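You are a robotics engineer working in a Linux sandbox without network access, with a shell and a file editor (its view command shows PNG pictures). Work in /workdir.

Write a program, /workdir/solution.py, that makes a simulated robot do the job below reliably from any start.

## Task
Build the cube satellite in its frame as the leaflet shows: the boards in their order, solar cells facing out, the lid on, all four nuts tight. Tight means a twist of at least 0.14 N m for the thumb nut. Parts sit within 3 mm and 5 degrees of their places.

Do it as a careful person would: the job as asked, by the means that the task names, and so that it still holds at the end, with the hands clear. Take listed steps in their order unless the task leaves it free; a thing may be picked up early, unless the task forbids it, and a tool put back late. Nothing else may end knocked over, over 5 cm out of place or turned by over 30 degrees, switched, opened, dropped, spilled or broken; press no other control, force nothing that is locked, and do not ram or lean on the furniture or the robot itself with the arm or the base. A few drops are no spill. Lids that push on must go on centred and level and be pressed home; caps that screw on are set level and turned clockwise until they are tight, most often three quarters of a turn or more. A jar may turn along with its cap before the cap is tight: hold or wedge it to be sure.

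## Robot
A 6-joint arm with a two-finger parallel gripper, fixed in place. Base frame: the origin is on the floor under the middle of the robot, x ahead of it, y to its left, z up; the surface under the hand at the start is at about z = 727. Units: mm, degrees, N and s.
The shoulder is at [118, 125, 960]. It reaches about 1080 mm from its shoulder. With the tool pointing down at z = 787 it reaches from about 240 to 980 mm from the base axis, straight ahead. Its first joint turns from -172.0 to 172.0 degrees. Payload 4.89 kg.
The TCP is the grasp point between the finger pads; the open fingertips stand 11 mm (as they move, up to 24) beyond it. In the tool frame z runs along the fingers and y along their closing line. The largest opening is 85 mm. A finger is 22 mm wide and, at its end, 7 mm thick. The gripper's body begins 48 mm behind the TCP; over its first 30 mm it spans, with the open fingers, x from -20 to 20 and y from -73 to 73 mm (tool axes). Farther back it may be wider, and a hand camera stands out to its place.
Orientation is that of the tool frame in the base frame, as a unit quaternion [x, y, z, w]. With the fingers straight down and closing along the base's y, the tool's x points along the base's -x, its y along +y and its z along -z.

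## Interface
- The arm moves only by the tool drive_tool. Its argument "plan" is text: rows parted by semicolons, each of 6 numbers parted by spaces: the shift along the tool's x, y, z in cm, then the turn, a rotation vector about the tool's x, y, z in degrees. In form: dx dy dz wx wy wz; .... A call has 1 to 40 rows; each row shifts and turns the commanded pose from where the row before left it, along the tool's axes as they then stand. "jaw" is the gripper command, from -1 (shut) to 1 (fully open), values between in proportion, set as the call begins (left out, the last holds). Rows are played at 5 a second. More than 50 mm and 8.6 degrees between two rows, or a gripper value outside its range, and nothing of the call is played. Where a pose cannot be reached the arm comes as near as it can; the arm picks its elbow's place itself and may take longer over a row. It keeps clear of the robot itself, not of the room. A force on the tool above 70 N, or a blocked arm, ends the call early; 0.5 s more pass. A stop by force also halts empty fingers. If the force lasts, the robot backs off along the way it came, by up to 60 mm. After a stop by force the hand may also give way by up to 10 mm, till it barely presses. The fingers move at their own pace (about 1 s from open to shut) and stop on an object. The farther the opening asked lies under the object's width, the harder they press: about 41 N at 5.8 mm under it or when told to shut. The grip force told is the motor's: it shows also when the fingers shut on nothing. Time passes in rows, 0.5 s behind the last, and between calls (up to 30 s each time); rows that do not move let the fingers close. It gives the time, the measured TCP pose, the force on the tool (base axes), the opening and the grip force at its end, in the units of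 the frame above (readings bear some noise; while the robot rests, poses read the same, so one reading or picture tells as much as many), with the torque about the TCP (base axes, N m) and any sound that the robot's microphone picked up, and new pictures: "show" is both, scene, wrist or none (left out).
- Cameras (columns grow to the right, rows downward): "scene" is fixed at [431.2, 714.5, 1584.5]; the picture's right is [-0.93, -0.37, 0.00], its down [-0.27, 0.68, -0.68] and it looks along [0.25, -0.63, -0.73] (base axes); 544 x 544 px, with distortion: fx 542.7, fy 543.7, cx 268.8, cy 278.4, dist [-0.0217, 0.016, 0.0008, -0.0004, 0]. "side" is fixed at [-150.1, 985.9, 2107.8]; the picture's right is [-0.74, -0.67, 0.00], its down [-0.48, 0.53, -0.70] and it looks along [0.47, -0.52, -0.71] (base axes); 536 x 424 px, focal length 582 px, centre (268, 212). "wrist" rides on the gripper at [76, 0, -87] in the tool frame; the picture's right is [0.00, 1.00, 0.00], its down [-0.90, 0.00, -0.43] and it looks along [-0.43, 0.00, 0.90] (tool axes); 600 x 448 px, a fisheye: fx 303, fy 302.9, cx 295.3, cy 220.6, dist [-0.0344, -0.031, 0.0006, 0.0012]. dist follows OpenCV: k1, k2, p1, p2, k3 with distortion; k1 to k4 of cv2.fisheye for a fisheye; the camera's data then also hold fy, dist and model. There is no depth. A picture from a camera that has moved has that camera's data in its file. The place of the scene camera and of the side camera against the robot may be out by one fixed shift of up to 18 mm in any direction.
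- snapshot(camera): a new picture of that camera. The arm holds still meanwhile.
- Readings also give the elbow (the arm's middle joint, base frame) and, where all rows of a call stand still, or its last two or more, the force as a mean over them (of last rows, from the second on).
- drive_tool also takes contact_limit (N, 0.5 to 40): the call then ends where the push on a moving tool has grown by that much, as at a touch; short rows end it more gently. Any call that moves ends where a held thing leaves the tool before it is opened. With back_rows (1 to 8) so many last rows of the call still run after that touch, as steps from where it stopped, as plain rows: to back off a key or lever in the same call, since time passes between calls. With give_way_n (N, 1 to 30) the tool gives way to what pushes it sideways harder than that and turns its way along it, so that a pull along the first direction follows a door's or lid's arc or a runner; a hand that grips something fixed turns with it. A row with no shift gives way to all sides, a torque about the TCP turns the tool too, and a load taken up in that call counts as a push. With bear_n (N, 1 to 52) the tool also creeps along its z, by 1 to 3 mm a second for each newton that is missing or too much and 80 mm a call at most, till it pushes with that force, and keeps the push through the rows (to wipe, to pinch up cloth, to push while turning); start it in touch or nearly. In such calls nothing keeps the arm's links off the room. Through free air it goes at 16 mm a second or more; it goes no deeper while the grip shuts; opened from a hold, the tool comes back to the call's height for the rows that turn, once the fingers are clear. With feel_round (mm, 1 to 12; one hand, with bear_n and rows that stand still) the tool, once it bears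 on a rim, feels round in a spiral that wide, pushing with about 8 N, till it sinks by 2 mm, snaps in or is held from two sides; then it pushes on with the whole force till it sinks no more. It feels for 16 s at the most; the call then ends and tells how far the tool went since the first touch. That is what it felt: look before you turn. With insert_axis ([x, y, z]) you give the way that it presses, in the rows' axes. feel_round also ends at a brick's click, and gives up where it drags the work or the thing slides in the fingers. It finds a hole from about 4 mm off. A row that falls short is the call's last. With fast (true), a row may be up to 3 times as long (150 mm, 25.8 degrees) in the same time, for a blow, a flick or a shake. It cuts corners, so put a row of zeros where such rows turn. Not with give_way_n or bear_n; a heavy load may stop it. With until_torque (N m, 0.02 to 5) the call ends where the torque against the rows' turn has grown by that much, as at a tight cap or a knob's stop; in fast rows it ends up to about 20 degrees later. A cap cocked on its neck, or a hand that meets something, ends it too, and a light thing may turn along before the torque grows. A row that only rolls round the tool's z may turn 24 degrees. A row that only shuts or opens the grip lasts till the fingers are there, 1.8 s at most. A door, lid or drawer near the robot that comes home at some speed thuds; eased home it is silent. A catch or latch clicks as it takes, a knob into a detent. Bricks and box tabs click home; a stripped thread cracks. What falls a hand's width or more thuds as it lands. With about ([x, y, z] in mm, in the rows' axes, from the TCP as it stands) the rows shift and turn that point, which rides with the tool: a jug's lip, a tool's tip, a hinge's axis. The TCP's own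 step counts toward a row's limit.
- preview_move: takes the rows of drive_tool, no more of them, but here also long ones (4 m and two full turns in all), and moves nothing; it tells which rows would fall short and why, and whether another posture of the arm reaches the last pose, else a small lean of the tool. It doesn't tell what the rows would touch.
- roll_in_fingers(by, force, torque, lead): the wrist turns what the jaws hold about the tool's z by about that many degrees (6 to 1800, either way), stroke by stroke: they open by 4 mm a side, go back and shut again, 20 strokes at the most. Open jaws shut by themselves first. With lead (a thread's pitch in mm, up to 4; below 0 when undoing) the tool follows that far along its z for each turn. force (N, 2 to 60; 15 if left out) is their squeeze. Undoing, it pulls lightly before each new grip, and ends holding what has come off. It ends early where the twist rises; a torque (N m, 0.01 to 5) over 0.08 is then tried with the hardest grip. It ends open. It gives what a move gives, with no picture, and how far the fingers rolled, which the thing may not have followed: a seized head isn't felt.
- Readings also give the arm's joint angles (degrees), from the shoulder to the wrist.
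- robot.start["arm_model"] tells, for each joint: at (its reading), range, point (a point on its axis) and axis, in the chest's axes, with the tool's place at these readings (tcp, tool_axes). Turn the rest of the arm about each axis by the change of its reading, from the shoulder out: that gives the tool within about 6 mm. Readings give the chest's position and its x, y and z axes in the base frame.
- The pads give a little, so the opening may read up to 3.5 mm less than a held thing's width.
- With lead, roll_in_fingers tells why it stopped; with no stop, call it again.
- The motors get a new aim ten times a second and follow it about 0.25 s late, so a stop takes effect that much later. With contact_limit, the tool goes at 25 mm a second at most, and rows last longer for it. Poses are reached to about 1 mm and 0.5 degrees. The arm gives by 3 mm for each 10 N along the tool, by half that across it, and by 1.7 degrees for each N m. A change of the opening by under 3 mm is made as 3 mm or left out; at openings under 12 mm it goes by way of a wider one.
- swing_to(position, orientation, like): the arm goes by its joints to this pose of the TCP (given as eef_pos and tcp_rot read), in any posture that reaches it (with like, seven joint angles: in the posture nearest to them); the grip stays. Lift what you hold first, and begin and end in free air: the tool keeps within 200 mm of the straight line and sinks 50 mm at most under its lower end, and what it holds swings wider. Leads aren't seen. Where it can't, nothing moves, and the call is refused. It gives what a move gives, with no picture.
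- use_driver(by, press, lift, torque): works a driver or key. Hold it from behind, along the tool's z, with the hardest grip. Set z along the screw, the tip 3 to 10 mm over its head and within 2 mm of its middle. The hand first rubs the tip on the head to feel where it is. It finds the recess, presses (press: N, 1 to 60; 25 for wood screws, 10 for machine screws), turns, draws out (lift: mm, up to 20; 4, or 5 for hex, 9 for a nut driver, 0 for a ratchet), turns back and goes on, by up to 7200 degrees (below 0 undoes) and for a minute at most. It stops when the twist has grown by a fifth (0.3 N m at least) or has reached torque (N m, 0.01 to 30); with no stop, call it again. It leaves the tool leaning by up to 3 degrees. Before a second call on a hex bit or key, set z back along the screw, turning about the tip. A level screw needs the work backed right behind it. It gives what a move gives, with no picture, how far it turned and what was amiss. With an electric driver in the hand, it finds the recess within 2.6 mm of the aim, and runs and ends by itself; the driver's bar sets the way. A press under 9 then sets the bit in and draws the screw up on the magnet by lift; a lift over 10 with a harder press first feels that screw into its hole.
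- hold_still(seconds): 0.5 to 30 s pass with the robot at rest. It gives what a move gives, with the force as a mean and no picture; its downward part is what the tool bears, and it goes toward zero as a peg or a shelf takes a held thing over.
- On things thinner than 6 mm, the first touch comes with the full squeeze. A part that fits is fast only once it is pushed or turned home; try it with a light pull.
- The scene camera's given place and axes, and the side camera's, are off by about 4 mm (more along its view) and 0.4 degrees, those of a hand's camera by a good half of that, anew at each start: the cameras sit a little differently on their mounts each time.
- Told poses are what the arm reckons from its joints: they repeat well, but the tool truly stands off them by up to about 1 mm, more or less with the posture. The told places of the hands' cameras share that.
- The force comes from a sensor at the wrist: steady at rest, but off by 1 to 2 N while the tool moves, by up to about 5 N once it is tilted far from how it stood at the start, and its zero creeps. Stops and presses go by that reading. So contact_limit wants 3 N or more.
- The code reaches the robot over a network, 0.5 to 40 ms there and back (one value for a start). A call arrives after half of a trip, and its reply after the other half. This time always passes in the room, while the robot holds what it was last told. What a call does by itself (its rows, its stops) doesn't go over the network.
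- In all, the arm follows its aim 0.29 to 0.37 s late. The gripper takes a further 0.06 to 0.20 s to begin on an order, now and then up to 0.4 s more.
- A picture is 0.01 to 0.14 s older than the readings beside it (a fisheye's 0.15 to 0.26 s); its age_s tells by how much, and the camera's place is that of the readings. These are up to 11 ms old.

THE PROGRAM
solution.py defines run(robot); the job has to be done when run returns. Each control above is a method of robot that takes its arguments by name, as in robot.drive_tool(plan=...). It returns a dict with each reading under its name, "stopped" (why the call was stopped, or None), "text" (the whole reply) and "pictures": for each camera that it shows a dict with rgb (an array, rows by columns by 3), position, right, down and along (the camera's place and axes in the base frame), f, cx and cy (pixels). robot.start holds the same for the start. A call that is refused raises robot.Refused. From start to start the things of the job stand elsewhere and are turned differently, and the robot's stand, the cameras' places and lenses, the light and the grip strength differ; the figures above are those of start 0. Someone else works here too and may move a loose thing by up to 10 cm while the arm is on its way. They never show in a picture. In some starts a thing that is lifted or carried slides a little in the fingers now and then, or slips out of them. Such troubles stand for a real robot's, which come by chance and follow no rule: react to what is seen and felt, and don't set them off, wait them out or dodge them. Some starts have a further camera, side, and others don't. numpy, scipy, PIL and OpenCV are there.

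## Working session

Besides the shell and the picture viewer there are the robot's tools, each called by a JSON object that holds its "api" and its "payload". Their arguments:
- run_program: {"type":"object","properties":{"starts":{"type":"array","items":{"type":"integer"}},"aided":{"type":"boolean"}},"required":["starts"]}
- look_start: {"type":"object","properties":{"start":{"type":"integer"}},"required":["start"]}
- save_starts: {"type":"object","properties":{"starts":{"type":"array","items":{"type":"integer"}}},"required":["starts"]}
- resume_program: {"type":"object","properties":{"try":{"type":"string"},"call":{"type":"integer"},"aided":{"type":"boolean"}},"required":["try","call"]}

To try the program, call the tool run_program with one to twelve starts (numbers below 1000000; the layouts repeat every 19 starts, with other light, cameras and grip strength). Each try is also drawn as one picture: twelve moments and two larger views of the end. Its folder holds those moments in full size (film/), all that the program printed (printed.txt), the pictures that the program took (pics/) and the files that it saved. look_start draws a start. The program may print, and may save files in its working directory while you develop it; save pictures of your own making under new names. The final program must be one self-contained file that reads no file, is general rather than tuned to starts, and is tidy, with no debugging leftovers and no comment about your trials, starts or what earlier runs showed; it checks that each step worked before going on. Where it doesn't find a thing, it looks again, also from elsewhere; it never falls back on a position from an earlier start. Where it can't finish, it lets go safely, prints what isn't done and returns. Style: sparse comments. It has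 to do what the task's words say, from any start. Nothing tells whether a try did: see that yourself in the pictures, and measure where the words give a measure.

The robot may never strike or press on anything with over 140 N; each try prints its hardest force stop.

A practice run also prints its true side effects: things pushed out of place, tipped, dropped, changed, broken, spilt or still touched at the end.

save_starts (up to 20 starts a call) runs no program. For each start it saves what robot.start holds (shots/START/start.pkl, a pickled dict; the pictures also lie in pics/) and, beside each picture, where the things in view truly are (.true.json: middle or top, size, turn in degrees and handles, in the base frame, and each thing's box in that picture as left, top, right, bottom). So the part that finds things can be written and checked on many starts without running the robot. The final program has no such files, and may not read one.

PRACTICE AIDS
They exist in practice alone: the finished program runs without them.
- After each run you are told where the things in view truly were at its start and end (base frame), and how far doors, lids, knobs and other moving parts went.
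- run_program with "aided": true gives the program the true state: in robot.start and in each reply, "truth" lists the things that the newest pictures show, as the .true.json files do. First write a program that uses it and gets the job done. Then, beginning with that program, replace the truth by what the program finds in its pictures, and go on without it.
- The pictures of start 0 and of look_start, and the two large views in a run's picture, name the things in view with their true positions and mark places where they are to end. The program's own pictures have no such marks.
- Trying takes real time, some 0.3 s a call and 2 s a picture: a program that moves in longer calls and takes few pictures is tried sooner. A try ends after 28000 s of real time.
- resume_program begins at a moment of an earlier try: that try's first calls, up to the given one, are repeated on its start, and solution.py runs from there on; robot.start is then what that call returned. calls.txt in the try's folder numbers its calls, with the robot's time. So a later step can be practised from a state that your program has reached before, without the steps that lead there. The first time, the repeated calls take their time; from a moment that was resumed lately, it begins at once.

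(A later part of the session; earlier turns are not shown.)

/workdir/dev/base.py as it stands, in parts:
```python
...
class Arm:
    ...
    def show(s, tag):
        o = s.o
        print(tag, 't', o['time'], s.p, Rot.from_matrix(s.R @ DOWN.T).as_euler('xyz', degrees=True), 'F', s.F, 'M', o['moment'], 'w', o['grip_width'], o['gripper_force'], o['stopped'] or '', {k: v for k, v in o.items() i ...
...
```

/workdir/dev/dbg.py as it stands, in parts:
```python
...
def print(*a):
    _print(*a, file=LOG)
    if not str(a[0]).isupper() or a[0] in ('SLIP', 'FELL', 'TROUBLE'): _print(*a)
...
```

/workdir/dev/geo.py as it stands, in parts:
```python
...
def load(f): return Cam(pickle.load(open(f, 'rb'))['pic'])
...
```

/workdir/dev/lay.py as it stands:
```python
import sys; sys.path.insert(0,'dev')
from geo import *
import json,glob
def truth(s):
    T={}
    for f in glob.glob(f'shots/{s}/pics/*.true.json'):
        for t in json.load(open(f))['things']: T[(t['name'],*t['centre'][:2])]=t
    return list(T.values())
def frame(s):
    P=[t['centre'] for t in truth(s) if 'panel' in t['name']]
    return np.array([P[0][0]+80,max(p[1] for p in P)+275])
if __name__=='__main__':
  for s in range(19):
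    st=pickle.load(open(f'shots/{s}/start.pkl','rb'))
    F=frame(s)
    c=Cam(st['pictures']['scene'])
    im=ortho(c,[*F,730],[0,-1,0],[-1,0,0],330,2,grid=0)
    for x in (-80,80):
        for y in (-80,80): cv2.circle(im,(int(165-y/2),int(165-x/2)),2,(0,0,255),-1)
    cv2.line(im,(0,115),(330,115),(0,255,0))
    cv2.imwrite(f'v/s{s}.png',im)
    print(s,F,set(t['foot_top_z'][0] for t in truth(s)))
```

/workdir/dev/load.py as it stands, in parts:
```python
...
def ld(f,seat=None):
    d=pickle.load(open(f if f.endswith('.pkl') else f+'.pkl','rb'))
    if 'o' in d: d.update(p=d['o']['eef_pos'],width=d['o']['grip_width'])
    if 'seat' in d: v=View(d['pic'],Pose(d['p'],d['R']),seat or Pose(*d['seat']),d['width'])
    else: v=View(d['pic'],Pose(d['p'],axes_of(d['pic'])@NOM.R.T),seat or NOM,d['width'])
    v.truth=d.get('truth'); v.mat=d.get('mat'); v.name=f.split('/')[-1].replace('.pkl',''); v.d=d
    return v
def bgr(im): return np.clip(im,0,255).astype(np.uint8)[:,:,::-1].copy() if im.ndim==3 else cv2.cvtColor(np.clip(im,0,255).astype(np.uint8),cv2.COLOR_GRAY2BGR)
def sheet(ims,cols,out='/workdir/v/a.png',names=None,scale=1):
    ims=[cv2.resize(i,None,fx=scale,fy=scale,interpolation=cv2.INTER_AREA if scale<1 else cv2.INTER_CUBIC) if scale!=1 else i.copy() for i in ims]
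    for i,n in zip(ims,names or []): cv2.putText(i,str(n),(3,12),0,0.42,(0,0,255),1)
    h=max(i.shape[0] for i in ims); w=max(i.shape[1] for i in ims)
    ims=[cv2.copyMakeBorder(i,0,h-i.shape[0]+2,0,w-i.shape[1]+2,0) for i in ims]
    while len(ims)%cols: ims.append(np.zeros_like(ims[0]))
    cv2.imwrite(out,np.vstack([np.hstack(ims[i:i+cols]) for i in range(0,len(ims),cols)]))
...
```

```bash
cd /workdir; cat dev/dbg.py dev/stats.py dev/load.py dev/build.sh dev/mont.py; grep -E "ENTER|PUSH|TROUBLE|SLIP|GAP" runs/019_start4/log.txt | head -80
```

```text
# ---- debug wrapper (never part of the final program) ----
import pickle, sys, time
np.set_printoptions(suppress=True, precision=2, linewidth=200)
LOG = open('log.txt', 'w', buffering=1)
_print = print
def print(*a):
    _print(*a, file=LOG)
    if not str(a[0]).isupper() or a[0] in ('SLIP', 'FELL', 'TROUBLE'): _print(*a)
def who(depth=2):
    f = sys._getframe(depth); n = []
    while f and f.f_code.co_name != 'run':
        if f.f_code.co_name not in ('_drive', '_look', 'attempt', '<listcomp>', 'go', 'move', '_read'): n.append(f.f_code.co_name)
        f = f.f_back
    return '>'.join(n[::-1])
_r = Arm.read
def _read(self, reply):
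    _r(self, reply)
    if hasattr(self, 'aim'):
        _print(f"{reply['time']:.1f} {who()} p {self.pose.p.round(1)} a {self.angles(self.pose).round(1)} F {self.force.round(1)} M {reply['moment']} w {self.width} g {reply['gripper_force']} {(self.stopped or '')[:90]}", *[k for k in reply if 'reach' in k], file=LOG)
Arm.read = _read
_l = Arm.look; N = [0]
def _look(self):
    v = _l(self); N[0] += 1; w = who(); b = BUILDER[0]
    name = f"{N[0]:03d}_{w.replace('>look_from', '').replace('>look', '').split('>')[-1]}"
    held = b.held and (b.held.p, b.held.R)
    pickle.dump(dict(pic=v.picture, p=v.tool.p, R=v.tool.R, width=v.width, truth=self.reply.get('truth'), seat=(self.seat.p, self.seat.R), mat=b.bench.mat, held=held, kind=b.kind and b.kind.name,
                     frame=b.bench.frame and (b.bench.frame.p, b.bench.frame.R), time=self.reply['time']), open(name + '.pkl', 'wb'))
    _print('   PIC', name, file=LOG)
    if b.held and self.reply.get('truth'):
        c = (v.tool @ b.held)(UP * getattr(b.kind, 'height', 89) / 2)
        T = [t for t in self.reply['truth'] if b.kind.name in t['name']]
        if T:
            t = min(T, key=lambda t: norm(t['centre'] - c))
            _print('   HELD', b.kind.name, 'true-believed (tool axes)', ((t['centre'] - c) @ v.tool.R).round(1), 'yaw', t['yaw'], round((v.tool @ b.held).yaw, 1), 'tilt', t['tilt'], file=LOG)
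    return v
Arm.look = _look
BUILDER = []
_i = Builder.__init__
def _init(self, robot):
    BUILDER[:] = [self]; _i(self, robot)
Builder.__init__ = _init

# survey of what happens: no nut turning, a dropped part is photographed and its step skipped
Builder.run_down = Builder.tighten = lambda *a: None
_ph = Builder.press_home
def _press(self, name, place, force):
    if name == NUT.name: return self.arm.rise(self.bench.free_height + 15)
    _ph(self, name, place, force)
Builder.press_home = _press
def photograph(self, place, name):
    a = self.arm; a.holding = False; self.kind = self.held = None
    for yaw in (0, 100, -100):
        v = self.bench.look_from(hand_at([*place[:2], self.bench.table + 200], yaw))
    T = [t for t in a.reply['truth'] if name in t['name'] and norm(np.array(t['centre'][:2]) - place[:2]) < 200]
    print('FELL', name, 'pic', N[0], [((t['centre'] - self.bench.frame.p).round(), t['yaw'], t['tilt']) for t in T])
    return T
def _attempt(self, step, *args):
    for left in range(3):
        try:
            return step(*args)
        except Slipped:
            kind = self.kind; p = self.arm.pose.p
            print('SLIP', kind.name, 'at', (p - self.bench.frame.p).round(), 'foot', round(self.foot()))
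            photograph(self, p, kind.name)
            if kind in (BATTERY, COMPUTER, RADIO, LID):
                self.bench.leads[kind].insert(0, level(p).at_height(self.bench.table))
            else: return
        except (Trouble, Failure) as e:
            print('TROUBLE', e)
            if 'was found' in str(e) or isinstance(e, Failure): return
            self.recover()
Builder.attempt = _attempt
import sys,pickle,os,glob
_src=''.join(open(f).read() for f in sorted(glob.glob('/workdir/src/*.py')))
exec(compile(_src,'SRC','exec'))
np.set_printoptions(suppress=True, precision=2, linewidth=200)
NOM=Pose([76,0,-87],Rotation.from_matrix([[0,-0.9027,-0.4303],[1,0,0],[0,-0.4303,0.9027]]).as_matrix())
def ld(f,seat=None):
    d=pickle.load(open(f if f.endswith('.pkl') else f+'.pkl','rb'))
    if 'o' in d: d.update(p=d['o']['eef_pos'],width=d['o']['grip_width'])
    if 'seat' in d: v=View(d['pic'],Pose(d['p'],d['R']),seat or Pose(*d['seat']),d['width'])
    else: v=View(d['pic'],Pose(d['p'],axes_of(d['pic'])@NOM.R.T),seat or NOM,d['width'])
    v.truth=d.get('truth'); v.mat=d.get('mat'); v.name=f.split('/')[-1].replace('.pkl',''); v.d=d
    return v
def bgr(im): return np.clip(im,0,255).astype(np.uint8)[:,:,::-1].copy() if im.ndim==3 else cv2.cvtColor(np.clip(im,0,255).astype(np.uint8),cv2.COLOR_GRAY2BGR)
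def sheet(ims,cols,out='/workdir/v/a.png',names=None,scale=1):
    ims=[cv2.resize(i,None,fx=scale,fy=scale,interpolation=cv2.INTER_AREA if scale<1 else cv2.INTER_CUBIC) if scale!=1 else i.copy() for i in ims]
    for i,n in zip(ims,names or []): cv2.putText(i,str(n),(3,12),0,0.42,(0,0,255),1)
    h=max(i.shape[0] for i in ims); w=max(i.shape[1] for i in ims)
    ims=[cv2.copyMakeBorder(i,0,h-i.shape[0]+2,0,w-i.shape[1]+2,0) for i in ims]
    while len(ims)%cols: ims.append(np.zeros_like(ims[0]))
    cv2.imwrite(out,np.vstack([np.hstack(ims[i:i+cols]) for i in range(0,len(ims),cols)]))
import lay as _lay
def frame_of(s): return _lay.frame(s%19)
def things(s): return _lay.truth(s%19)
CAL=pickle.load(open('/workdir/dev/cal.pkl','rb'))
def ldc(s,n): return ld(f'/workdir/ds/{s}/{n}',Pose(*CAL[s][2]))
def fpose(s): return level(CAL[s][0],CAL[s][1])
def gridded(v,pose,half,step,g=10):
    im=bgr(v.plan(pose,half,step)); ov=im.copy(); n=round(half/step)
    for t in range(-int(half//g)*g,int(half)+1,g):
        k=round(t/step)+n; c=(0,0,255) if t==0 else (0,200,0)
        cv2.line(ov,(k,0),(k,2*n),c); cv2.line(ov,(0,k),(2*n,k),c)
    return cv2.addWeighted(im,.7,ov,.3,0)
#!/bin/bash
# build.sh [extra files...]  : debug build; build.sh final : clean build
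cd /workdir
if [ "$1" = final ]; then cat src/*.py > solution.py; else cat src/*.py dev/dbg.py "$@" > solution.py; fi
python3 -m py_compile solution.py && wc -l solution.py
import sys,cv2,numpy as np
# mont.py out scale cols [crop=x0,y0,x1,y1] files...
out,sc,cols=sys.argv[1],float(sys.argv[2]),int(sys.argv[3]); fs=sys.argv[4:]
crop=None
if fs[0].startswith('crop='): crop=list(map(int,fs[0][5:].split(','))); fs=fs[1:]
ims=[]
for f in fs:
    im=cv2.imread(f)
    if crop: im=im[crop[1]:crop[3],crop[0]:crop[2]]
    im=cv2.resize(im,None,fx=sc,fy=sc,interpolation=cv2.INTER_CUBIC if sc>1 else cv2.INTER_AREA)
    cv2.putText(im,f.split('/')[-1][:-4],(3,14),0,0.5,(0,0,255),1); ims.append(im)
h=max(i.shape[0] for i in ims); w=max(i.shape[1] for i in ims)
ims=[cv2.copyMakeBorder(i,0,h-i.shape[0],0,w-i.shape[1],0) for i in ims]
while len(ims)%cols: ims.append(np.zeros_like(ims[0]))
cv2.imwrite(out,np.vstack([np.hstack(ims[i:i+cols]) for i in range(0,len(ims),cols)]))
ENTER battery board [  0.7  -0.2 101. ] 0.2 117.0
PUSH [-1.   2.5  1. ]
ENTER battery board [  0.2   0.4 100.9] -0.4 116.9
PUSH [-1.5  2.8  0.3]
GAP battery board -0.5
ENTER computer board [-0.3 -0.3 76.7] -0.1 116.7
PUSH [-1.7  3.4  1.2]
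GAP computer board -0.0
ENTER radio board [ 0.4  0.1 52.9] 0.1 116.9
PUSH [-2.   2.8  1.3]
GAP radio board -0.0
ENTER solar panel [ 0.3  0.1 84.4] -0.2 100.4
PUSH [-2.4  2.6  0.4]
GAP solar panel -0.5
ENTER solar panel [ 0.6  0.5 83.4] -0.3 99.4
PUSH [-0.6  3.3  1.2]
ENTER solar panel [-0.   0.2 84.2] -0.0 100.2
PUSH [-0.2  3.4  2.2]
ENTER solar panel [ 0.1  0.1 84.1] -0.0 100.1
PUSH [-1.1  2.6  0.5]
TROUBLE the solar panel doesn't go in
ENTER solar panel [-0.7  0.1 86.7] -0.6 102.7
PUSH [-2.4  3.7  1.4]
TROUBLE the solar panel jams
ENTER solar panel [-0.1  0.3 86.6] -0.9 102.6
PUSH [-4.5 -0.4 -2.7]
TROUBLE the solar panel jams
TROUBLE no solar panel was found
TROUBLE no solar panel was found
ENTER lid [ 0.1 -0.1 11. ] 0.3 117.0
PUSH [-0.6  4.1  1. ]
GAP lid 0.1
ENTER thumb nut [0.3 0.4 6.4] 0.1 116.4
PUSH [-1.3  4.2  2.2]
ENTER thumb nut [-0.6 -0.3  4.8] 0.1 114.8
PUSH [-4.5  3.9  1. ]
ENTER thumb nut [0.4 0.3 7.1] 0.1 117.1
PUSH [-1.3  3.6  1. ]
ENTER thumb nut [ 0.3 -0.1  6.9] 0.1 116.9
PUSH [-1.9  3.6  1.2]
```

```bash
cd /workdir; for s in 0 3 5 6 7; do echo == $s; grep -E "ENTER|PUSH|TROUBLE|SLIP|GAP" runs/019_start$s/log.txt | awk '{printf "%s | ", $0; if ($1!="ENTER") printf "\n"}' | sed 's/  */ /g' | cut -c1-130; done
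```

```text
== 0
SLIP battery board at [-21. 135. 100.] foot 52 | 
ENTER battery board [ 0.7 -0. 100. ] 0.2 116.0 | PUSH [-1.8 2.1 -0.3] | 
ENTER battery board [-0.4 0.2 29.9] 0.1 45.9 | PUSH [-3.2 4.4 1. ] | 
GAP battery board -1.54 | 
ENTER computer board [-0. -0.1 77.1] -0.2 117.1 | PUSH [-2.4 1.5 0.4] | 
ENTER computer board [ 0.2 0.3 76.9] -0.0 116.9 | PUSH [-1.8 1.3 0.3] | 
ENTER computer board [-0. -0.2 76.8] -0.0 116.8 | PUSH [-2.3 2.1 0.4] | 
GAP computer board -0.74 | 
TROUBLE the radio board isn't gripped right | 
ENTER radio board [-0.4 0.1 52.8] -0.1 116.8 | PUSH [-1.9 1.9 0.4] | 
ENTER radio board [-0.3 0.2 52.6] -0.1 116.6 | PUSH [-2.1 1.9 0.2] | 
GAP radio board -0.94 | 
ENTER solar panel [-0.2 0.4 83.8] 0.1 99.8 | PUSH [-2.3 2.3 1. ] | 
GAP solar panel -1.64 | 
ENTER solar panel [ 0.2 -0.1 84.3] -0.2 100.3 | PUSH [-0.2 2.5 1. ] | 
ENTER solar panel [-0. 0.2 84.5] -0.2 100.5 | PUSH [-1.7 2.3 1.7] | 
GAP solar panel -1.54 | 
SLIP solar panel at [ -81. -370. 173.] foot 95 | 
SLIP solar panel at [ -61. -164. 213.] foot 135 | 
ENTER lid [ 0.6 0. 10.8] 0.3 116.8 | PUSH [-2.3 2.1 0.4] | 
GAP lid -1.14 | 
SLIP thumb nut at [-86. 92. 177.] foot 142 | 
SLIP thumb nut at [-37. -22. 176.] foot 141 | 
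ENTER thumb nut [-0.3 -0.3 6.8] -0.0 116.8 | PUSH [-2.2 3.1 -0.1] | 
ENTER thumb nut [-0.1 0.1 6.9] -0.2 116.9 | PUSH [-1.9 2.2 0.5] | 
== 3
ENTER battery board [ 0.1 -0. 100.7] -0.2 116.7 | PUSH [-2. 1.5 0.6] | 
ENTER battery board [ 0.5 0.7 101.5] -0.1 117.5 | PUSH [-3.9 1.1 0.2] | 
GAP battery board -0.47 | 
ENTER computer board [-0.5 0. 1.1] 0.5 41.1 | PUSH [-2. 2.9 0.8] | 
GAP computer board 0.03 | 
ENTER radio board [-0.1 -0.4 53. ] -0.3 117.0 | PUSH [-1.5 2.7 0.4] | 
GAP radio board 0.03 | 
ENTER solar panel [ 0.6 0.2 84.6] -0.2 100.6 | PUSH [-2.2 2.3 0.3] | 
GAP solar panel -0.37 | 
ENTER solar panel [ 0.2 -0.1 84.2] -0.1 100.2 | PUSH [-0.7 2.7 1.5] | 
ENTER solar panel [-0.5 -0.2 13.3] 0.2 29.3 | PUSH [-2.4 3.1 1.3] | 
GAP solar panel -0.37 | 
ENTER solar panel [-0.1 -0.2 83.9] 0.2 99.9 | PUSH [-2.4 0.8 -0.2] | 
ENTER solar panel [ 0.1 0.1 84.1] 0.2 100.1 | PUSH [-2.5 1.2 0.8] | 
ENTER solar panel [ 0.4 -0.1 84.4] 0.2 100.4 | PUSH [-2.3 0.7 0.4] | 
TROUBLE the solar panel doesn't go in | 
ENTER solar panel [ 1.8 -0.7 87.9] 1.0 103.9 | PUSH [-2.9 1.5 -1.6] | 
TROUBLE the solar panel jams | 
TROUBLE no solar panel was found | 
TROUBLE no solar panel was found | 
ENTER lid [-0. -0.1 10.8] -0.1 116.8 | PUSH [-2.9 1.3 -0.1] | 
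GAP lid 0.13 | 
ENTER thumb nut [0.1 0.2 6.6] -0.1 116.6 | PUSH [-3.4 1.3 -0.2] | 
ENTER thumb nut [0.4 0.3 6.8] 0.1 116.8 | PUSH [-4.3 0.4 -1. ] | 
ENTER thumb nut [0.5 0.1 6.2] 0.3 116.2 | PUSH [-4.2 1.4 0.4] | 
ENTER thumb nut [ 0.4 -0.1 7. ] 0.1 117.0 | PUSH [-3.7 1.6 0.8] | 
== 5
ENTER battery board [ -0.3 0.5 101.1] -0.3 117.1 | PUSH [-2.6 2.1 -0. ] | 
GAP battery board -0.86 | 
ENTER computer board [ 0.3 0.3 76.5] 0.2 116.5 | PUSH [-2.9 1.5 -0.2] | 
GAP computer board -0.26 | 
ENTER radio board [ 0.2 -0.1 53.7] 0.2 117.7 | PUSH [-3. 2.4 -0.1] | 
GAP radio board -0.46 | 
ENTER solar panel [-0.5 0.1 83.9] 0.0 99.9 | PUSH [-1.9 3.1 0.5] | 
GAP solar panel -0.96 | 
ENTER solar panel [ 0.3 0.5 84.3] 0.0 100.3 | PUSH [-2.4 2.1 -0.1] | 
GAP solar panel -0.76 | 
ENTER solar panel [ 0.3 -0.3 84.6] 0.4 100.6 | PUSH [-3.6 0.4 -0.7] | 
ENTER solar panel [-0.1 0. 84.3] -0.2 100.3 | PUSH [-2.8 0.1 -0.8] | 
ENTER solar panel [ 0.2 0.3 84.3] -0.2 100.3 | PUSH [-1.6 1.2 -0.4] | 
TROUBLE the solar panel doesn't go in | 
ENTER solar panel [ 0.9 -1.2 87.1] 2.0 103.1 | PUSH [-3.1 1.7 -0.4] | 
TROUBLE the solar panel jams | 
TROUBLE no solar panel was found | 
TROUBLE no solar panel was found | 
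ENTER lid [ 0.2 0.2 10.8] 0.4 116.8 | PUSH [-2.7 1.9 0.3] | 
GAP lid -0.46 | 
ENTER thumb nut [ 0.2 -0.4 7.3] 0.2 117.3 | PUSH [-2.6 2.7 0.4] | 
ENTER thumb nut [0.2 0.1 7.1] -0.1 117.1 | PUSH [-3.1 2.1 -0.1] | 
ENTER thumb nut [ 0.6 -0.3 7.4] 0.0 117.4 | PUSH [-3.3 1.8 0.1] | 
ENTER thumb nut [0.4 0.2 6.8] -0.2 116.8 | PUSH [-3.1 2.4 1. ] | 
== 6
ENTER battery board [ -0.2 0.1 101.2] -0.3 117.2 | PUSH [-2.1 2.5 0.5] | 
GAP battery board -0.72 | 
ENTER computer board [-0. -0.5 76.3] -0.2 116.3 | PUSH [-2.6 1.5 0. ] | 
GAP computer board 0.18 | 
ENTER radio board [-0.1 0.3 53.2] 0.3 117.2 | PUSH [-3.1 1.6 0.9] | 
GAP radio board 0.08 | 
ENTER solar panel [-0.3 0.3 84.3] -0.1 100.3 | PUSH [-0.1 2.8 0.3] | 
ENTER solar panel [ 0.2 0.2 84.1] -0.1 100.1 | PUSH [-0.5 2.8 0.8] | 
ENTER solar panel [-0.4 0.2 84.2] -0.1 100.2 | PUSH [-1. 2.6 0.1] | 
TROUBLE the solar panel doesn't go in | 
ENTER solar panel [ 0.1 0.4 83.9] -0.1 99.9 | PUSH [-0.3 3.1 0.6] | 
ENTER solar panel [-0.3 0.2 83.9] -0.2 99.9 | PUSH [-0.3 3. 0.4] | 
ENTER solar panel [-0.4 0.4 83.7] -0.1 99.7 | PUSH [-0.3 3.5 0.8] | 
TROUBLE the solar panel doesn't go in | 
ENTER solar panel [ 0.3 0.6 83.8] 0.3 99.8 | PUSH [-0.9 3. -0.1] | 
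ENTER solar panel [ 0.6 0.4 84.3] 0.1 100.3 | PUSH [-0.5 2.5 0.4] | 
ENTER solar panel [-0.6 0.2 84. ] 0.0 100.0 | PUSH [-0.4 3.1 0.3] | 
TROUBLE the solar panel doesn't go in | 
ENTER solar panel [ 0. -0.4 84. ] -0.1 100.0 | PUSH [-1.8 2.8 0.4] | 
GAP solar panel -0.42 | 
TROUBLE no solar panel was found | 
TROUBLE no solar panel was found | 
ENTER lid [ 0.1 -0.1 11.4] 0.2 117.4 | PUSH [-3.2 1.6 -0.3] | 
GAP lid -0.32 | 
ENTER thumb nut [-0.2 0.1 7.2] 0.0 117.2 | PUSH [-1.8 1.5 -0.3] | 
ENTER thumb nut [ 0.2 -0.2 6.7] 0.0 116.7 | PUSH [-2. 1.1 0.9] | 
ENTER thumb nut [-0.3 -0.1 6.4] -0.1 116.4 | PUSH [-2.8 1.8 -0.3] | 
ENTER thumb nut [ 0.3 -0.1 6.6] 0.1 116.6 | PUSH [-3.7 2.6 0.6] | 
ENTER thumb nut [0.6 0.2 6.9] -0.2 116.9 | PUSH [-3.9 0.5 -0.9] | 
ENTER thumb nut [ 0. -0. 7.1] 0.1 117.1 | PUSH [-3.8 1.6 -0.3] | 
== 7
ENTER battery board [ 0.6 -0.1 100.8] 0.3 116.8 | PUSH [-2.6 3.1 0.8] | 
GAP battery board -0.61 | 
ENTER computer board [ 0.1 -0.4 76.2] -0.2 116.2 | PUSH [-2.1 2.7 0.8] | 
GAP computer board 0.19 | 
ENTER radio board [-0. -0.2 52.5] -0.2 116.5 | PUSH [-2.3 2.3 0.4] | 
GAP radio board 0.39 | 
ENTER solar panel [-0. -0.2 84.3] 0.2 100.3 | PUSH [-0.7 2.8 -0.2] | 
ENTER solar panel [ 0.3 0.1 84.6] 0.2 100.6 | PUSH [-2.4 2. 0.4] | 
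GAP solar panel -0.31 | 
ENTER solar panel [ 0.4 0.1 84.3] 0.1 100.3 | PUSH [-1. 2.9 1.4] | 
ENTER solar panel [-0.6 0.2 83.9] 0.1 99.9 | PUSH [-1. 2.3 1.5] | 
ENTER solar panel [ 0.2 0.4 84.1] 0.1 100.1 | PUSH [-0.3 2.6 0.4] | 
TROUBLE the solar panel doesn't go in | 
SLIP solar panel at [ -81. -370. 176.] foot 98 | 
ENTER solar panel [ 0.4 0.1 83.9] -0.1 99.9 | PUSH [-2.3 1. 0.1] | 
ENTER solar panel [-0.3 -0.1 84.5] -0.0 100.5 | PUSH [-2.5 2.1 0.3] | 
GAP solar panel -0.31 | 
ENTER solar panel [-0.4 0.1 83.9] -0.2 99.9 | PUSH [-0.9 3.9 0.7] | 
GAP solar panel -0.31 | 
ENTER lid [-0. -0.2 11. ] -0.1 117.0 | PUSH [-2.5 2.5 0.3] | 
GAP lid -0.11 | 
ENTER thumb nut [0.6 0. 7.4] -0.0 117.4 | PUSH [-2.4 2.8 1. ] | 
ENTER thumb nut [ 0.5 -0.3 7.1] -0.3 117.1 | PUSH [-2.2 2.7 1. ] | 
SLIP thumb nut at [ 13. -44. 176.] foot 142 | 
SLIP thumb nut at [ 30. 100. 176.] foot 142 | 
```

```bash
cd /workdir; grep -n "jams" runs/019_start4/log.txt; awk '/doesn.t go in/{f=1} f{print; n++} n>75{exit}' runs/019_start4/log.txt | cut -c1-190
```

```text
320:TROUBLE the solar panel jams
370:TROUBLE the solar panel jams
TROUBLE the solar panel doesn't go in
331.6 _attempt>recover>grip>drive p [815.9  66.1 947.1] a [ 0.2 -0.1  0. ] F [ 0.3  0.2 -0.4] M [-0.04, 0.04, -0.01] w 24.0 g 0.1 
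334.7 _attempt>set_panel>find_panel>look_from>travel>drive p [ 735.  -187.7  891.8] a [  0.2   0.1 -89.7] F [ 0.4  0.  -0.5] M [0.0, 0.08, 0.02] w 85.1 g 0.0 
335.5 _attempt>set_panel>find_panel>look_from>travel>drive p [ 734.9 -187.3  861.7] a [ -0.1   0.1 -89.7] F [0.2 0.6 0.2] M [-0.09, 0.03, 0.01] w 85.1 g 0.1 
336.5 _attempt>set_panel>find_panel>look_from>look>look>drive p [ 734.9 -187.2  862.1] a [ -0.2   0.1 -89.7] F [0.3 0.4 0.2] M [-0.03, 0.04, 0.01] w 85.1 g 0.1 
   PIC 039_find_panel
337.4 _attempt>set_panel>find_panel>look_from>travel>rise>drive p [ 734.8 -187.4  891.6] a [ -0.2  -0.  -89.7] F [ 0.1  0.7 -0.3] M [-0.11, 0.03, -0.01] w 85.1 g 0.1 
338.4 _attempt>set_panel>find_panel>look_from>travel>drive p [ 734.8 -233.8  891.7] a [ -0.1   0.1 -89.7] F [ 0.4  0.5 -0.1] M [-0.09, 0.08, 0.0] w 85.1 g 0.2 
339.2 _attempt>set_panel>find_panel>look_from>travel>drive p [ 735.4 -234.4  861.5] a [ -0.2   0.1 -89.7] F [ 0.3 -0.3 -0.1] M [0.05, 0.04, 0.0] w 85.1 g 0.2 
340.3 _attempt>set_panel>find_panel>look_from>look>look>drive p [ 735.3 -234.3  861.6] a [ -0.2   0.1 -89.7] F [ 0.2 -0.2 -0.1] M [0.03, 0.04, 0.0] w 85.1 g 0.0 
   PIC 040_find_panel
341.1 _attempt>set_panel>find_panel>look_from>travel>rise>drive p [ 735.3 -234.   891.2] a [ -0.2  -0.  -89.7] F [ 0.1  0.5 -0.3] M [-0.06, 0.03, -0.02] w 85.1 g 0.0 
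342.2 _attempt>set_panel>find_panel>look_from>travel>drive p [ 735.3 -280.8  891.2] a [ -0.1   0.1 -89.7] F [-0.1 -0.1 -0.1] M [-0.01, 0.01, 0.01] w 85.1 g 0.0 
343.0 _attempt>set_panel>find_panel>look_from>travel>drive p [ 735.2 -280.7  861.6] a [ -0.    0.2 -89.7] F [0.2 0.3 0.2] M [-0.05, 0.05, 0.02] w 85.1 g 0.0 
344.0 _attempt>set_panel>find_panel>look_from>look>look>drive p [ 735.  -280.6  861.8] a [ -0.    0.2 -89.7] F [0.3 0.1 0.2] M [-0.03, 0.07, 0.02] w 85.1 g 0.0 
   PIC 041_find_panel
344.9 _attempt>set_panel>find_panel>look_from>travel>rise>drive p [ 735.3 -280.7  891.5] a [ -0.2  -0.  -89.7] F [-0.1  0.3  0. ] M [-0.03, 0.01, -0.01] w 85.1 g 0.0 
345.9 _attempt>set_panel>find_panel>look_from>travel>drive p [ 735.3 -327.2  891.2] a [  0.1   0.1 -89.7] F [ 0.2  0.6 -0.2] M [-0.09, 0.06, 0.0] w 85.1 g 0.0 
346.7 _attempt>set_panel>find_panel>look_from>travel>drive p [ 735.  -326.9  861.6] a [ -0.    0.2 -89.7] F [ 0.2 -0.4  0. ] M [0.06, 0.04, 0.01] w 85.1 g 0.0 
347.8 _attempt>set_panel>find_panel>look_from>look>look>drive p [ 734.9 -326.8  861.6] a [ -0.    0.2 -89.7] F [ 0.1 -0.3  0.3] M [0.06, 0.03, 0.0] w 85.1 g 0.1 
   PIC 042_find_panel
348.6 _attempt>set_panel>travel>rise>drive p [ 735.2 -327.2  891.7] a [ -0.1   0.1 -89.7] F [-0.2  0.2 -0.7] M [-0.05, -0.01, -0.02] w 85.1 g 0.1 
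351.7 _attempt>set_panel>travel>drive p [ 735.2 -350.5  891.2] a [ 0.2 -0.  -0.7] F [0.3 0.2 0. ] M [-0.03, 0.05, 0.0] w 23.5 g 0.0 
352.5 _attempt>set_panel>travel>drive p [ 735.1 -350.3  854.4] a [ 0.3  0.1 -0.7] F [ 0.3  0.4 -0.1] M [-0.05, 0.05, -0.01] w 23.5 g 0.2 
353.5 _attempt>set_panel>close_on>settle>drive p [ 735.5 -350.3  844.4] a [ 0.2 -0.  -0.7] F [0.2 0.2 0.5] M [-0.04, 0.03, 0.0] w 23.5 g 0.0 
355.9 _attempt>set_panel>close_on>lower>drive p [ 735.4 -350.4  809.4] a [-0.2 -0.2 -0.7] F [0.3 0.2 0.4] M [-0.01, 0.04, 0.02] w 23.5 g 0.0 
357.4 _attempt>set_panel>close_on>grip>drive p [ 735.4 -348.7  809.3] a [ 0.2 -0.2 -0.5] F [0.1 1.7 0.3] M [0.21, 0.05, 0.1] w 2.9 g 39.3 
359.0 _attempt>set_panel>enter>carry>rise>drive p [ 735.1 -350.3  911.5] a [-0.2 -0.2 -0.7] F [ 0.1  0.3 -0.3] M [-0.03, 0.02, -0.02] w 2.9 g 40.1 
362.0 _attempt>set_panel>enter>carry>drive p [787.8 -80.3 945.9] a [ 0.1 -0.  -0.2] F [-0.3  0.4 -0.2] M [-0.05, -0.04, 0.0] w 2.9 g 39.5 
363.9 _attempt>set_panel>enter>carry>drive p [814.5  65.8 945.4] a [ 0.1 -0.  -0.2] F [ 0.3 -0.2 -0.8] M [0.04, 0.08, -0.03] w 2.9 g 39.4 
364.9 _attempt>set_panel>enter>look>look>drive p [814.5  65.3 945.5] a [ 0.1 -0.  -0.2] F [ 0.3 -0.3 -1. ] M [0.03, 0.03, -0.02] w 2.9 g 39.3 
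   PIC 043_enter
   HELD solar panel true-believed (tool axes) [ 0.4 -0.4 -0.8] yaw 180.0 -0.3 tilt 0
365.9 _attempt>set_panel>enter>settle>drive p [815.8  65.9 946.6] a [0.1 0.  0.2] F [ 0.1 -0.1 -0.4] M [0.0, 0.02, -0.01] w 2.9 g 39.3 
368.8 _attempt>set_panel>enter>lower>drive p [816.2  65.8 909.2] a [ 0.1 -0.1  0.2] F [0.3 0.6 0.3] M [-0.08, -0.01, 0.01] w 2.9 g 40.0 stopped in row 11: the force on the tool changed by as
386.1 _attempt>set_panel>enter>drive p [815.9  67.  906.9] a [-0.9  0.8 -0.6] F [0.4 0.2 7.4] M [0.04, 0.26, 0.23] w 3.3 g 39.6 
ENTER solar panel [-0.7  0.1 86.7] -0.6 102.7
387.3 _attempt>set_panel>enter>engaged>drive p [815.7  67.5 906.7] a [-1.1  0.5 -0.1] F [-6.1 -2.2  8.7] M [-0.29, 0.25, -0.06] w 2.9 g 39.0 
388.5 _attempt>set_panel>enter>engaged>drive p [815.9  66.4 906.7] a [-0.6  0.6 -0.1] F [-6.5  3.8  9. ] M [0.11, 0.16, -0.02] w 2.9 g 39.7 
389.7 _attempt>set_panel>enter>engaged>drive p [815.8  66.9 906.7] a [-0.9  0.5 -0.1] F [-5.   1.5  8.6] M [-0.11, 0.11, -0.03] w 2.9 g 39.4 
PUSH [-2.4  3.7  1.4]
390.9 _attempt>set_panel>slide_down>lower>drive p [816.1  67.1 906.8] a [-1.   0.6 -0.1] F [-1.7  0.6  1.2] M [-0.21, 0.15, -0.03] w 2.9 g 39.3 stopped in row 3: the force on the tool change
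392.0 _attempt>set_panel>slide_down>lower>drive p [816.3  67.2 906.9] a [-1.1  0.7 -0.1] F [-1.8 -0.5  1.3] M [-0.11, 0.16, -0.04] w 2.9 g 38.9 stopped in row 3: the force on the tool change
393.1 _attempt>set_panel>slide_down>lower>drive p [816.5  66.8 906.8] a [-0.7  0.6 -0.2] F [-2.9 -0.6  1.1] M [-0.13, 0.15, -0.02] w 2.9 g 39.1 stopped in row 3: the force on the tool change
394.3 _attempt>set_panel>slide_down>lower>drive p [816.7  67.  906.9] a [-0.9  0.6 -0.2] F [-2.4 -0.7  1.5] M [-0.1, 0.15, -0.02] w 2.9 g 39.0 stopped in row 3: the force on the tool changed
TROUBLE the solar panel jams
395.5 _attempt>recover>grip>drive p [817.7  67.3 906.5] a [-0.2  0.3 -0.1] F [-0.3  0.4  0.4] M [-0.11, 0.07, -0.01] w 24.0 g 0.1 
398.5 _attempt>set_panel>find_panel>look_from>travel>drive p [ 734.9 -187.8  891.2] a [  0.   -0.  -89.8] F [0.1 0.6 0.2] M [-0.08, 0.04, -0.02] w 85.1 g 0.1 
399.4 _attempt>set_panel>find_panel>look_from>travel>drive p [ 734.6 -187.   861.6] a [ -0.1   0.1 -89.8] F [-0.1 -0.1  0.1] M [0.03, -0.01, 0.0] w 85.1 g 0.0 
400.4 _attempt>set_panel>find_panel>look_from>look>look>drive p [ 734.5 -187.1  861.4] a [ -0.1   0.1 -89.8] F [-0.3 -0.2  0. ] M [0.01, -0.04, 0.0] w 85.1 g 0.0 
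   PIC 044_find_panel
401.3 _attempt>set_panel>find_panel>look_from>travel>rise>drive p [ 734.4 -187.2  891.2] a [ -0.2  -0.  -89.8] F [ 0.1  0.3 -0.2] M [-0.03, 0.02, -0.01] w 85.1 g 0.2 
402.3 _attempt>set_panel>find_panel>look_from>travel>drive p [ 734.7 -234.   891.2] a [  0.1  -0.4 -89.8] F [ 0.4  0.3 -0.1] M [-0.07, 0.07, -0.02] w 85.1 g 0.1 
403.1 _attempt>set_panel>find_panel>look_from>travel>drive p [ 735.  -234.2  860.8] a [  0.1  -0.2 -89.7] F [0.4 0.4 0.2] M [-0.06, 0.07, 0.01] w 85.1 g 0.0 
404.1 _attempt>set_panel>find_panel>look_from>look>look>drive p [ 735.  -234.2  861.2] a [  0.1  -0.4 -89.7] F [0.2 0.2 0. ] M [-0.06, 0.03, 0.01] w 85.1 g 0.0 
   PIC 045_find_panel
405.0 _attempt>set_panel>find_panel>look_from>travel>rise>drive p [ 734.8 -234.1  891.5] a [  0.   -0.3 -89.7] F [ 0.1  0.2 -0.1] M [-0.03, 0.02, -0.01] w 85.1 g 0.1 
406.2 _attempt>set_panel>find_panel>look_from>travel>drive p [ 735.3 -281.1  891.5] a [ -0.2   0.1 -89.7] F [ 0.3  0.4 -0.4] M [-0.06, 0.04, 0.0] w 85.1 g 0.1 
407.0 _attempt>set_panel>find_panel>look_from>travel>drive p [ 735.2 -280.8  861.3] a [ -0.2   0.1 -89.7] F [ 0.3  0.2 -0.1] M [-0.01, 0.02, 0.0] w 85.1 g 0.1 
408.0 _attempt>set_panel>find_panel>look_from>look>look>drive p [ 735.  -280.8  861.4] a [ -0.2   0.1 -89.7] F [ 0.2  0.1 -0. ] M [-0.02, 0.03, 0.0] w 85.1 g 0.0 
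   PIC 046_find_panel
408.9 _attempt>set_panel>find_panel>look_from>travel>rise>drive p [ 735.9 -280.3  892. ] a [  0.   -0.  -89.7] F [-0.1  0.2  0.3] M [-0.04, -0.02, -0.03] w 85.1 g 0.1 
409.9 _attempt>set_panel>find_panel>look_from>travel>drive p [ 734.8 -327.   891.5] a [  0.2   0.1 -89.7] F [ 0.2  0.2 -0.4] M [-0.05, 0.06, -0.02] w 85.1 g 0.1 
410.8 _attempt>set_panel>find_panel>look_from>travel>drive p [ 735.2 -327.2  861.6] a [  0.1   0.1 -89.7] F [-0.4 -0.2  0.3] M [0.04, -0.03, 0.0] w 85.1 g 0.0 
411.8 _attempt>set_panel>find_panel>look_from>look>look>drive p [ 735.1 -327.1  861.6] a [  0.1   0.1 -89.7] F [-0.3 -0.   0.3] M [0.0, -0.02, 0.0] w 85.1 g 0.0 
   PIC 047_find_panel
412.6 _attempt>set_panel>find_panel>look_from>travel>rise>drive p [ 735.3 -327.4  891.1] a [  0.1   0.1 -89.7] F [ 0.2  0.2 -0.3] M [-0.03, 0.03, -0.02] w 85.1 g 0.1 
413.7 _attempt>set_panel>find_panel>look_from>travel>drive p [ 736.1 -374.   891.1] a [  0.2   0.1 -89.7] F [ 0.4  0.4 -0.3] M [-0.08, 0.08, -0.02] w 85.1 g 0.0 
414.5 _attempt>set_panel>find_panel>look_from>travel>drive p [ 735.5 -373.8  861.5] a [  0.1   0.1 -89.7] F [ 0.3  0.4 -0.1] M [-0.06, 0.05, 0.0] w 85.1 g 0.0 
415.5 _attempt>set_panel>find_panel>look_from>look>look>drive p [ 736.  -373.6  861.4] a [  0.1   0.1 -89.7] F [ 0.3  0.5 -0.1] M [-0.05, 0.07, 0.0] w 85.1 g 0.0 
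   PIC 048_find_panel
416.4 _attempt>set_panel>travel>rise>drive p [ 736.  -373.9  891.1] a [  0.1   0.1 -89.7] F [ 0.  -0.1  0. ] M [0.02, 0.02, -0.01] w 85.1 g 0.1 
419.4 _attempt>set_panel>travel>drive p [ 734.9 -396.2  891.3] a [ 0.1  0.1 -0.2] F [0.3 0.2 0.2] M [-0.05, 0.06, 0.0] w 23.5 g 0.1 
420.2 _attempt>set_panel>travel>drive p [ 735.5 -396.1  854.7] a [ 0.1  0.1 -0.3] F [ 0.7 -0.4  0.3] M [0.05, 0.11, 0.01] w 23.5 g 0.0 
421.3 _attempt>set_panel>close_on>settle>drive p [ 735.5 -395.8  845.1] a [-0.5 -0.1  0.1] F [0.  0.3 0.1] M [-0.06, 0.03, 0.0] w 23.5 g 0.0 
423.7 _attempt>set_panel>close_on>lower>drive p [ 735.4 -396.1  809.6] a [-0.5 -0.1  0.1] F [-0.1  0.2  1. ] M [-0.03, 0.02, 0.02] w 23.5 g 0.0 
```

```bash
cd /workdir; grep -h FELL runs/019_start*/log.txt | cut -c1-330; python3 - <<'E'
import json,glob
f=sorted(glob.glob('shots/0/**/*.true.json',recursive=True)+glob.glob('shots/0/*.true.json'))
print(f[:3])
d=json.load(open(f[0]))
for t in (d if isinstance(d,list) else d.get('things',d)): print({k:v for k,v in t.items() if k not in('box',)})
E
cat > dev/show.py <<'E'
from load import *
import sys
# show.py scale cols run/prefix...
fs=[sorted(glob.glob('/workdir/runs/'+a+'*.pkl'))[0] for a in sys.argv[3:]]
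sheet([bgr(ld(f).rgb) for f in fs],int(sys.argv[2]),names=[f[14:-4] for f in fs],scale=float(sys.argv[1]))
E
cd dev; python3 show.py 1 3 019_start0/058 019_start0/065 019_start0/074 019_start0/079 019_start7/068 019_start7/073
```

```text
FELL battery board pic 22 [(array([-34., 161.,  22.]), 144.0, 0)]
FELL solar panel pic 60 [(array([ -80., -370.,   49.]), -180.0, 3), (array([ -80., -415.,   49.]), -180.0, 1)]
FELL solar panel pic 67 [(array([46.,  0., 60.]), 90.0, 0), (array([ -93., -185.,    1.]), -144.0, 90)]
FELL thumb nut pic 75 [(array([-76., 235.,  11.]), 60.0, 0), (array([-185.,   26.,   11.]), 106.0, 0), (array([-208.,  116.,   10.]), -104.0, 90)]
FELL thumb nut pic 80 [(array([-181.,  -94.,   10.]), 48.0, 90), (array([ -31., -160.,   11.]), -90.0, 0)]
FELL solar panel pic 43 [(array([ -75., -370.,   49.]), -180.0, 3), (array([ -80., -415.,   49.]), -180.0, 1)]
FELL thumb nut pic 69 [(array([ 68., 147.,  11.]), -42.0, 0), (array([-23., -88.,  11.]), -80.0, 4), (array([ 30.,  30., 126.]), -20.0, 0), (array([-30., -24., 126.]), 123.0, 0)]
FELL thumb nut pic 74 [(array([ -2., 110.,  11.]), -135.0, 180), (array([-23., -88.,  11.]), -80.0, 4), (array([ 30.,  30., 126.]), -20.0, 0), (array([-30., -24., 126.]), 123.0, 0)]
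['shots/0/pics/000_scene.true.json', 'shots/0/pics/000_side.true.json', 'shots/0/pics/000_wrist.true.json']
{'name': 'battery board', 'centre': [793.0, 205.0, 749.0], 'size': [78.0, 78.0, 44.0], 'yaw': 92.0, 'tilt': 0, 'foot_top_z': [727.0, 770.0]}
{'name': 'computer board', 'centre': [755.0, 470.0, 747.0], 'size': [78.0, 78.0, 40.0], 'yaw': -34.0, 'tilt': 0, 'foot_top_z': [727.0, 767.0]}
{'name': 'radio board', 'centre': [597.0, 307.0, 746.0], 'size': [78.0, 78.0, 39.0], 'yaw': -148.0, 'tilt': 0, 'foot_top_z': [727.0, 766.0]}
{'name': 'solar panel', 'centre': [735.0, -205.0, 776.0], 'size': [86.0, 3.0, 89.0], 'yaw': -180.0, 'tilt': 1, 'foot_top_z': [732.0, 821.0]}
{'name': 'solar panel', 'centre': [735.0, -251.0, 776.0], 'size': [86.0, 3.0, 89.0], 'yaw': -180.0, 'tilt': 1, 'foot_top_z': [732.0, 821.0]}
{'name': 'solar panel', 'centre': [735.0, -299.0, 776.0], 'size': [86.0, 3.0, 89.0], 'yaw': 180.0, 'tilt': 1, 'foot_top_z': [732.0, 821.0]}
{'name': 'solar panel', 'centre': [735.0, -345.0, 776.0], 'size': [86.0, 3.0, 89.0], 'yaw': -180.0, 'tilt': 1, 'foot_top_z': [732.0, 821.0]}
{'name': 'antenna lid', 'centre': [610.0, -39.0, 735.0], 'size': [102.0, 102.0, 17.0], 'yaw': -123.0, 'tilt': 0, 'foot_top_z': [727.0, 744.0]}
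{'name': 'thumb nut', 'centre': [739.0, 305.0, 738.0], 'size': [19.0, 19.0, 22.0], 'yaw': 60.0, 'tilt': 0, 'foot_top_z': [727.0, 749.0]}
{'name': 'thumb nut', 'centre': [630.0, 96.0, 738.0], 'size': [19.0, 19.0, 22.0], 'yaw': 106.0, 'tilt': 0, 'foot_top_z': [727.0, 749.0]}
{'name': 'thumb nut', 'centre': [636.0, 210.0, 738.0], 'size': [19.0, 19.0, 22.0], 'yaw': -179.0, 'tilt': 0, 'foot_top_z': [727.0, 749.0]}
{'name': 'thumb nut', 'centre': [784.0, -90.0, 738.0], 'size': [19.0, 19.0, 22.0], 'yaw': -90.0, 'tilt': 0, 'foot_top_z': [727.0, 749.0]}
```

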